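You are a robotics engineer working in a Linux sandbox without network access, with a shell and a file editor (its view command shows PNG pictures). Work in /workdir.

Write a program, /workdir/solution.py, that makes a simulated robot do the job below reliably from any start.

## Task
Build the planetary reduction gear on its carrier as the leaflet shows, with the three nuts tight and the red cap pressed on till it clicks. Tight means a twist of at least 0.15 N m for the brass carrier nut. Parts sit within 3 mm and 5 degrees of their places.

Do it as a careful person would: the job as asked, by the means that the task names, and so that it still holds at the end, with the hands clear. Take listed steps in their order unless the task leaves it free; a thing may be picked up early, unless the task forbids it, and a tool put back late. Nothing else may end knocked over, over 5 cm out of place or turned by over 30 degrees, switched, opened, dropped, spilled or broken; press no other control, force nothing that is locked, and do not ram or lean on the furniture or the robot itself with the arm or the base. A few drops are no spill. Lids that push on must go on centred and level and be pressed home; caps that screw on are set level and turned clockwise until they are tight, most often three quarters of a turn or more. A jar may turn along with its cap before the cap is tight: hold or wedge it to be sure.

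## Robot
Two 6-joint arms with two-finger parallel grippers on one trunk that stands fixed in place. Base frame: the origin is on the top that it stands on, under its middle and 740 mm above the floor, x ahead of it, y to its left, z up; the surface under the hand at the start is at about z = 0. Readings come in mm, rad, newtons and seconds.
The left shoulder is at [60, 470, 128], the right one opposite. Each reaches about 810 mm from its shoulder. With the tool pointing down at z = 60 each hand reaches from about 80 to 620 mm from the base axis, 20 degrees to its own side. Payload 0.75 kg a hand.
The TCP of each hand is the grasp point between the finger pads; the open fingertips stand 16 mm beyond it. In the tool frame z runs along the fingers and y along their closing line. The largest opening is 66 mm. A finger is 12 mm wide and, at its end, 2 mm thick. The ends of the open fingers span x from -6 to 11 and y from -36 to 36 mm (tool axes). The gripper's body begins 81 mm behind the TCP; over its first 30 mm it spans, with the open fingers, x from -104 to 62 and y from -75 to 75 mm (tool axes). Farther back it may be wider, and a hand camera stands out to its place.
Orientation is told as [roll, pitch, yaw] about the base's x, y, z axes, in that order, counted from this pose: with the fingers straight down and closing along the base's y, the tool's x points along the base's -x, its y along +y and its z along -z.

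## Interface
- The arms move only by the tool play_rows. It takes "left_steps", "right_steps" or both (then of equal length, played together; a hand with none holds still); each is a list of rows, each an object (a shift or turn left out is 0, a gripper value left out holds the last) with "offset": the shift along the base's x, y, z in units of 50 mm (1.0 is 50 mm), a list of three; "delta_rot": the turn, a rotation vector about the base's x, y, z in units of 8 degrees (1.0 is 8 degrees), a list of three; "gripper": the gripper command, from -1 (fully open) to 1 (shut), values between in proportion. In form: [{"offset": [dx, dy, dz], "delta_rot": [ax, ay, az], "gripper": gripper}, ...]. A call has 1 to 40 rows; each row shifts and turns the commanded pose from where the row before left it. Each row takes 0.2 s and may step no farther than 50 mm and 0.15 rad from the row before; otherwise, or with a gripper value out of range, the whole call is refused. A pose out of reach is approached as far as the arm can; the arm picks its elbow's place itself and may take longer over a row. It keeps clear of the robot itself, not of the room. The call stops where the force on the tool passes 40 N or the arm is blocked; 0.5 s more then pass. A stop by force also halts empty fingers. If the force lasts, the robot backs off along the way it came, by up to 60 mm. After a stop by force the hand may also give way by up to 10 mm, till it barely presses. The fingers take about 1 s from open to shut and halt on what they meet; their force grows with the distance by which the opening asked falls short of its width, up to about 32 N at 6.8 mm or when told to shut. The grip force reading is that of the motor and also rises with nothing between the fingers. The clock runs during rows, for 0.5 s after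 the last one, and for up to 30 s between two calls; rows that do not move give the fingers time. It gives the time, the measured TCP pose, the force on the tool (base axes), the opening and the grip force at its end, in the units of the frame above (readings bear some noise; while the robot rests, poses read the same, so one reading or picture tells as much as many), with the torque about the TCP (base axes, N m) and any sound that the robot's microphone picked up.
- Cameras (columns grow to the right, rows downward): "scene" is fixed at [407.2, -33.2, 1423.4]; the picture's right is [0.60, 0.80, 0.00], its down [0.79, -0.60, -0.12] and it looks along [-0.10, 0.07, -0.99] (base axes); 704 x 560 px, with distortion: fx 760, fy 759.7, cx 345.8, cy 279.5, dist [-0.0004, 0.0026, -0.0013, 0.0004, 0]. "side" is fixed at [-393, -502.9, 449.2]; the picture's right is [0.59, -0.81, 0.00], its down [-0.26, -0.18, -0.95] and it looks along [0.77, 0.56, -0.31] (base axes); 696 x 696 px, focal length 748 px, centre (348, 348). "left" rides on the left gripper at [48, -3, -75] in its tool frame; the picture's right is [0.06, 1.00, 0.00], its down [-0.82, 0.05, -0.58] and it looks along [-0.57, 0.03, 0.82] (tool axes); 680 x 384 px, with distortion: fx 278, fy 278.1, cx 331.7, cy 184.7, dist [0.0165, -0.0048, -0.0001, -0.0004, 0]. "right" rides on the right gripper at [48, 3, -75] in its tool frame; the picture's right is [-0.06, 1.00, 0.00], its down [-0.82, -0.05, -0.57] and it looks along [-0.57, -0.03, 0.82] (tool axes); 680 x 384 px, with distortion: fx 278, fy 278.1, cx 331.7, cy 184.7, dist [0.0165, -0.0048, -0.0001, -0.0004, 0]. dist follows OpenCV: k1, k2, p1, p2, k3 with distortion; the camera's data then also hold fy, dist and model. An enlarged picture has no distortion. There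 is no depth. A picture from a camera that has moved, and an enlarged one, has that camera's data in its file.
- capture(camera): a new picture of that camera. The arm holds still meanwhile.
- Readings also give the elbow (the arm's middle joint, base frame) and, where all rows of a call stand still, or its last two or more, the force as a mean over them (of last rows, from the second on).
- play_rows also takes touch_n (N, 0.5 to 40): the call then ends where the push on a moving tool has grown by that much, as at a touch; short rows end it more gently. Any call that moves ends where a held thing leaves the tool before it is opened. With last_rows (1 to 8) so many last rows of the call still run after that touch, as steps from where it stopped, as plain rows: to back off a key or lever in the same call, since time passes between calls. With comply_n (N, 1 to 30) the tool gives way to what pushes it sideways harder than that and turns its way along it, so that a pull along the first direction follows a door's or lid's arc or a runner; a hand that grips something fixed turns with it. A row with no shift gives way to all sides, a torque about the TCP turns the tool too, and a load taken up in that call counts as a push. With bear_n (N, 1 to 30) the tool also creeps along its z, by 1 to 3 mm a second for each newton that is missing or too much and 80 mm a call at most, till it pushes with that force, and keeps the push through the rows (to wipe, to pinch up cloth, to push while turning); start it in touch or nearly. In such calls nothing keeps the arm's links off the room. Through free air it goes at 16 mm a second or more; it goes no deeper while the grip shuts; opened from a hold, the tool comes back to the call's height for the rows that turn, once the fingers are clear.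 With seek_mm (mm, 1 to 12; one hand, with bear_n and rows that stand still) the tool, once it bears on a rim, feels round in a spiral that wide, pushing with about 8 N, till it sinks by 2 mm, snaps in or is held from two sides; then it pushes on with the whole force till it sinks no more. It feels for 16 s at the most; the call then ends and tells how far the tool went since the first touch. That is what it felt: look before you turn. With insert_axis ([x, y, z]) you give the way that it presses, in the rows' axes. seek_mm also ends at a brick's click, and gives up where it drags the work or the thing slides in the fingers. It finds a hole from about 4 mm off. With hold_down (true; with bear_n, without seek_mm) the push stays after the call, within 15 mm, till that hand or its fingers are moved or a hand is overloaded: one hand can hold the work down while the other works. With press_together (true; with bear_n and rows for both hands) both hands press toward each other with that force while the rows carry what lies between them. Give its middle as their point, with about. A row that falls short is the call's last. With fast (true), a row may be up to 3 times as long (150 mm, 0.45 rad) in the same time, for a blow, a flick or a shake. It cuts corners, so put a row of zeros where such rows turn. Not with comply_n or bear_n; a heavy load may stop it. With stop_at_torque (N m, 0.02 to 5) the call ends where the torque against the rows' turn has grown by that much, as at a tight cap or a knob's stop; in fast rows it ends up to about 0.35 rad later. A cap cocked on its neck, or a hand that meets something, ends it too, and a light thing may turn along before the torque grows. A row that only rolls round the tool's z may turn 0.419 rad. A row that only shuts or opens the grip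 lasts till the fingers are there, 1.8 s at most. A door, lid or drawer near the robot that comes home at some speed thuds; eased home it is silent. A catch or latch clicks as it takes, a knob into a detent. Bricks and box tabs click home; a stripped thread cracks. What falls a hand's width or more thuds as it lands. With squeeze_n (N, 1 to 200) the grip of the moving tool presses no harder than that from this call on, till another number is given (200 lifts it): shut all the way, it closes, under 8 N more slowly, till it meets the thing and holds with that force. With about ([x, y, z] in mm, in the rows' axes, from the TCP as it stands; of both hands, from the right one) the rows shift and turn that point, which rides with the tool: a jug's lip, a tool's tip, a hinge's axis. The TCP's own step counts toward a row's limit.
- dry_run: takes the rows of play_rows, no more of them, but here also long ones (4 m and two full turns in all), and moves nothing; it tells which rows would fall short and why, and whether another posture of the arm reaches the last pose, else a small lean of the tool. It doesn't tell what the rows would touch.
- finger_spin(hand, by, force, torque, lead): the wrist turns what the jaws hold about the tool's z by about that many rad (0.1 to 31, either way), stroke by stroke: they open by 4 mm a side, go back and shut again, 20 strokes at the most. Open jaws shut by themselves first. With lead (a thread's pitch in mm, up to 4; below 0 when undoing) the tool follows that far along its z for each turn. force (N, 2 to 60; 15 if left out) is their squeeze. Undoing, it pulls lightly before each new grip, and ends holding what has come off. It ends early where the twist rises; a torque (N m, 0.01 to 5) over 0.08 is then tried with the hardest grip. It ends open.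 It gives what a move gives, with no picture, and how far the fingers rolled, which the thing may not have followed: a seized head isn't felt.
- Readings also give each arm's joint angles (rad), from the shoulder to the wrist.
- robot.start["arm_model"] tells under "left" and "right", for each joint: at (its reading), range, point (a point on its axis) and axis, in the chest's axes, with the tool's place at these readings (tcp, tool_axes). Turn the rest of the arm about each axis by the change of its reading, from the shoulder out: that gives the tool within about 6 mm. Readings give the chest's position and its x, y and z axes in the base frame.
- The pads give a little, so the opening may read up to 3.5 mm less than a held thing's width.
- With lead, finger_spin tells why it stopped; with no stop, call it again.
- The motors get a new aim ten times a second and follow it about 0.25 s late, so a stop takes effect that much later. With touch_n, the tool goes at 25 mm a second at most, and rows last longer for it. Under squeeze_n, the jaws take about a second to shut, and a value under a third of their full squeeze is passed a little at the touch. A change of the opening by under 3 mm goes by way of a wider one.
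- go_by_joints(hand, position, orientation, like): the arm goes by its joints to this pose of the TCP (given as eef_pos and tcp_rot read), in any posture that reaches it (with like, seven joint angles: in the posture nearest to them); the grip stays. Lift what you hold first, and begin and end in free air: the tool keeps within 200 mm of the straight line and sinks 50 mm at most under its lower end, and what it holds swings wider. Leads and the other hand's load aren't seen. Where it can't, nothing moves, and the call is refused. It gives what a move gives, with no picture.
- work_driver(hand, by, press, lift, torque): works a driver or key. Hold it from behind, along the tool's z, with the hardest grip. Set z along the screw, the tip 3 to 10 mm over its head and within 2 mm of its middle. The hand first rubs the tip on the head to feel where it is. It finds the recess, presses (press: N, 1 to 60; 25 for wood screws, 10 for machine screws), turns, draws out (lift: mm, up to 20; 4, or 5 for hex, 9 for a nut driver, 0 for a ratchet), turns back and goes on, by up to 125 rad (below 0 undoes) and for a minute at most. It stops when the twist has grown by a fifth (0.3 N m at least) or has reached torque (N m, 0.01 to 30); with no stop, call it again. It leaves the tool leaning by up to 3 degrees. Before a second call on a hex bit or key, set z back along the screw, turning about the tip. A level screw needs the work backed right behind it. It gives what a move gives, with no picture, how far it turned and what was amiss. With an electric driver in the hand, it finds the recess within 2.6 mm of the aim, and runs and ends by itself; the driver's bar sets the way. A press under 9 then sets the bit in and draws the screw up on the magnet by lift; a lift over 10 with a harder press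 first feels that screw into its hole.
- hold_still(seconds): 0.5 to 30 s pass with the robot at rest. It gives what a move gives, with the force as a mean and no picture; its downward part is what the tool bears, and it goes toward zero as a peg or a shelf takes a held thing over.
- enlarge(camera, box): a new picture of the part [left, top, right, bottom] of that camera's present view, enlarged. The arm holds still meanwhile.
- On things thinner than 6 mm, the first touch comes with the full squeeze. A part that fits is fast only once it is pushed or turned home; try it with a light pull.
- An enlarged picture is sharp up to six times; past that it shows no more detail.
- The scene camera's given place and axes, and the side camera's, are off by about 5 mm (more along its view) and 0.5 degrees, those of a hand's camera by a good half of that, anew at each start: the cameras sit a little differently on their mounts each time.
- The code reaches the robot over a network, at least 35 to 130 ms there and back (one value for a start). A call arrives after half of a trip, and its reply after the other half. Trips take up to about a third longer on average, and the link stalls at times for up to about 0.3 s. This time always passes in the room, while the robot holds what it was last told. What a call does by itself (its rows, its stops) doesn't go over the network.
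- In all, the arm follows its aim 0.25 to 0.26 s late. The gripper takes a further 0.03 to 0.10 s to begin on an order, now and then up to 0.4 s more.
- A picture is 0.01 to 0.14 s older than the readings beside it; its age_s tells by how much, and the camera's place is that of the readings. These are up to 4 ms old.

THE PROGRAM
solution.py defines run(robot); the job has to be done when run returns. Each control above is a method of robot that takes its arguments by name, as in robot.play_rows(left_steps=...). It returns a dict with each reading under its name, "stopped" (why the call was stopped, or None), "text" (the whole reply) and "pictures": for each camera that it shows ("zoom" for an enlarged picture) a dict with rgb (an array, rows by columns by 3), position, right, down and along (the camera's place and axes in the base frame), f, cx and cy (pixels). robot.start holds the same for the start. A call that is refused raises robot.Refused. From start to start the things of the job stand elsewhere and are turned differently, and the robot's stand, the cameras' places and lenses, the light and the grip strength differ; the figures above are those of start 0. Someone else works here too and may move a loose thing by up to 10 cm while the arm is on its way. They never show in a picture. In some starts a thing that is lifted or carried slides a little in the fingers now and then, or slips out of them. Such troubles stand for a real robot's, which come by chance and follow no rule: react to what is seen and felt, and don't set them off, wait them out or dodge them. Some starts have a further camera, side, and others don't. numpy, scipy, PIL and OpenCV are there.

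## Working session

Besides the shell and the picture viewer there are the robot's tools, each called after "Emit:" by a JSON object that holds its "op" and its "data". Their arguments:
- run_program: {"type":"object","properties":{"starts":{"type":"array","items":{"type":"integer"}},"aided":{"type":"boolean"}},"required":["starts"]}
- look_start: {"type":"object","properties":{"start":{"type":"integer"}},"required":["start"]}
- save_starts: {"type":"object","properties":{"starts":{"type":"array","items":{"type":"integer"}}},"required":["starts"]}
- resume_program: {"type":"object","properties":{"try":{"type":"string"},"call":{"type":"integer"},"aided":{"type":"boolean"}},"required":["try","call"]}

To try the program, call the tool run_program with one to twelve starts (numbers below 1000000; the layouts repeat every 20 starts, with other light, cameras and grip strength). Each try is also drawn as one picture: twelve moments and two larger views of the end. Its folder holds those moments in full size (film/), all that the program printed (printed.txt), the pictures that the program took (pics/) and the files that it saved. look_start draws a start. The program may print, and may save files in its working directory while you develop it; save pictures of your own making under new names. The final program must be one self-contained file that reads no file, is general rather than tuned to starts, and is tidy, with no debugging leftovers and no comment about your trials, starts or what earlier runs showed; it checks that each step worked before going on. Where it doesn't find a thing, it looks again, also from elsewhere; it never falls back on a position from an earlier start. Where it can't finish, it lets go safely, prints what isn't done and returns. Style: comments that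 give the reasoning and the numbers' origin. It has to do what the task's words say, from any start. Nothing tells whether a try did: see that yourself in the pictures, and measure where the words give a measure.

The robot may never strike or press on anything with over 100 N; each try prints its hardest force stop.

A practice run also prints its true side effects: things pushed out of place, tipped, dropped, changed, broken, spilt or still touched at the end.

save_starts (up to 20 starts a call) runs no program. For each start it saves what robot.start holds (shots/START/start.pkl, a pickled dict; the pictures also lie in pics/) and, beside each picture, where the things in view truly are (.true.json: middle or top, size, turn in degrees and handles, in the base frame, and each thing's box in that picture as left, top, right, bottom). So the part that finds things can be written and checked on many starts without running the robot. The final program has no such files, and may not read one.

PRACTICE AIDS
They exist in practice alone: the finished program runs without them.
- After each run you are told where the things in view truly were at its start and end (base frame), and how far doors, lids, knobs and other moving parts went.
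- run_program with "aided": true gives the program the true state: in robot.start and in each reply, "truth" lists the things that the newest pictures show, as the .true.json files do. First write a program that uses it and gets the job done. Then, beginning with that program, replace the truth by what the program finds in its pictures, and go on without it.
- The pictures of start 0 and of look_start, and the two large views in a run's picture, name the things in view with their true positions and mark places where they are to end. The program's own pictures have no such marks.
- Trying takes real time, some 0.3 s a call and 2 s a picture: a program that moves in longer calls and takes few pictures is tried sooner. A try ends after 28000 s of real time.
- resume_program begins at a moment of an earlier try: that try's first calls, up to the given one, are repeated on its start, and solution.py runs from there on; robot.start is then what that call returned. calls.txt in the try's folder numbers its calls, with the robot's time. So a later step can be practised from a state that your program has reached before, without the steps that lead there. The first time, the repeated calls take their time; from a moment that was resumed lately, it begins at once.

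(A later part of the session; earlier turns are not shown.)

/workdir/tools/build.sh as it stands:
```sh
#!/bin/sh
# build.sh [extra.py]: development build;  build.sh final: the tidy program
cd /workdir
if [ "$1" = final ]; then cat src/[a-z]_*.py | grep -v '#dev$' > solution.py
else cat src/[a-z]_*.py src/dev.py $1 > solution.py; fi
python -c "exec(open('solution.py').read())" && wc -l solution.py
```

```bash
cd /workdir; rm -rf exp/src_centring; mv src exp/src_centring; cp -r src_028 src; tools/build.sh final; cmp solution.py runs/031_start177/solution.py && cmp solution.py runs/028_start140/solution.py && echo 'identical to the file of both batches'; grep -c 'DEV\|del LEAFLET' solution.py; grep -c 'left the tool' runs/028_*/printed.txt runs/031_*/printed.txt | grep -v ':0'; grep -l 'The gear is built' runs/028_*/printed.txt runs/031_*/printed.txt | wc -l
```

```text
2449 solution.py
identical to the file of both batches
0
runs/028_start152/printed.txt:1
runs/028_start158/printed.txt:1
runs/028_start159/printed.txt:2
runs/031_start161/printed.txt:3
runs/031_start165/printed.txt:1
runs/031_start169/printed.txt:1
20
```

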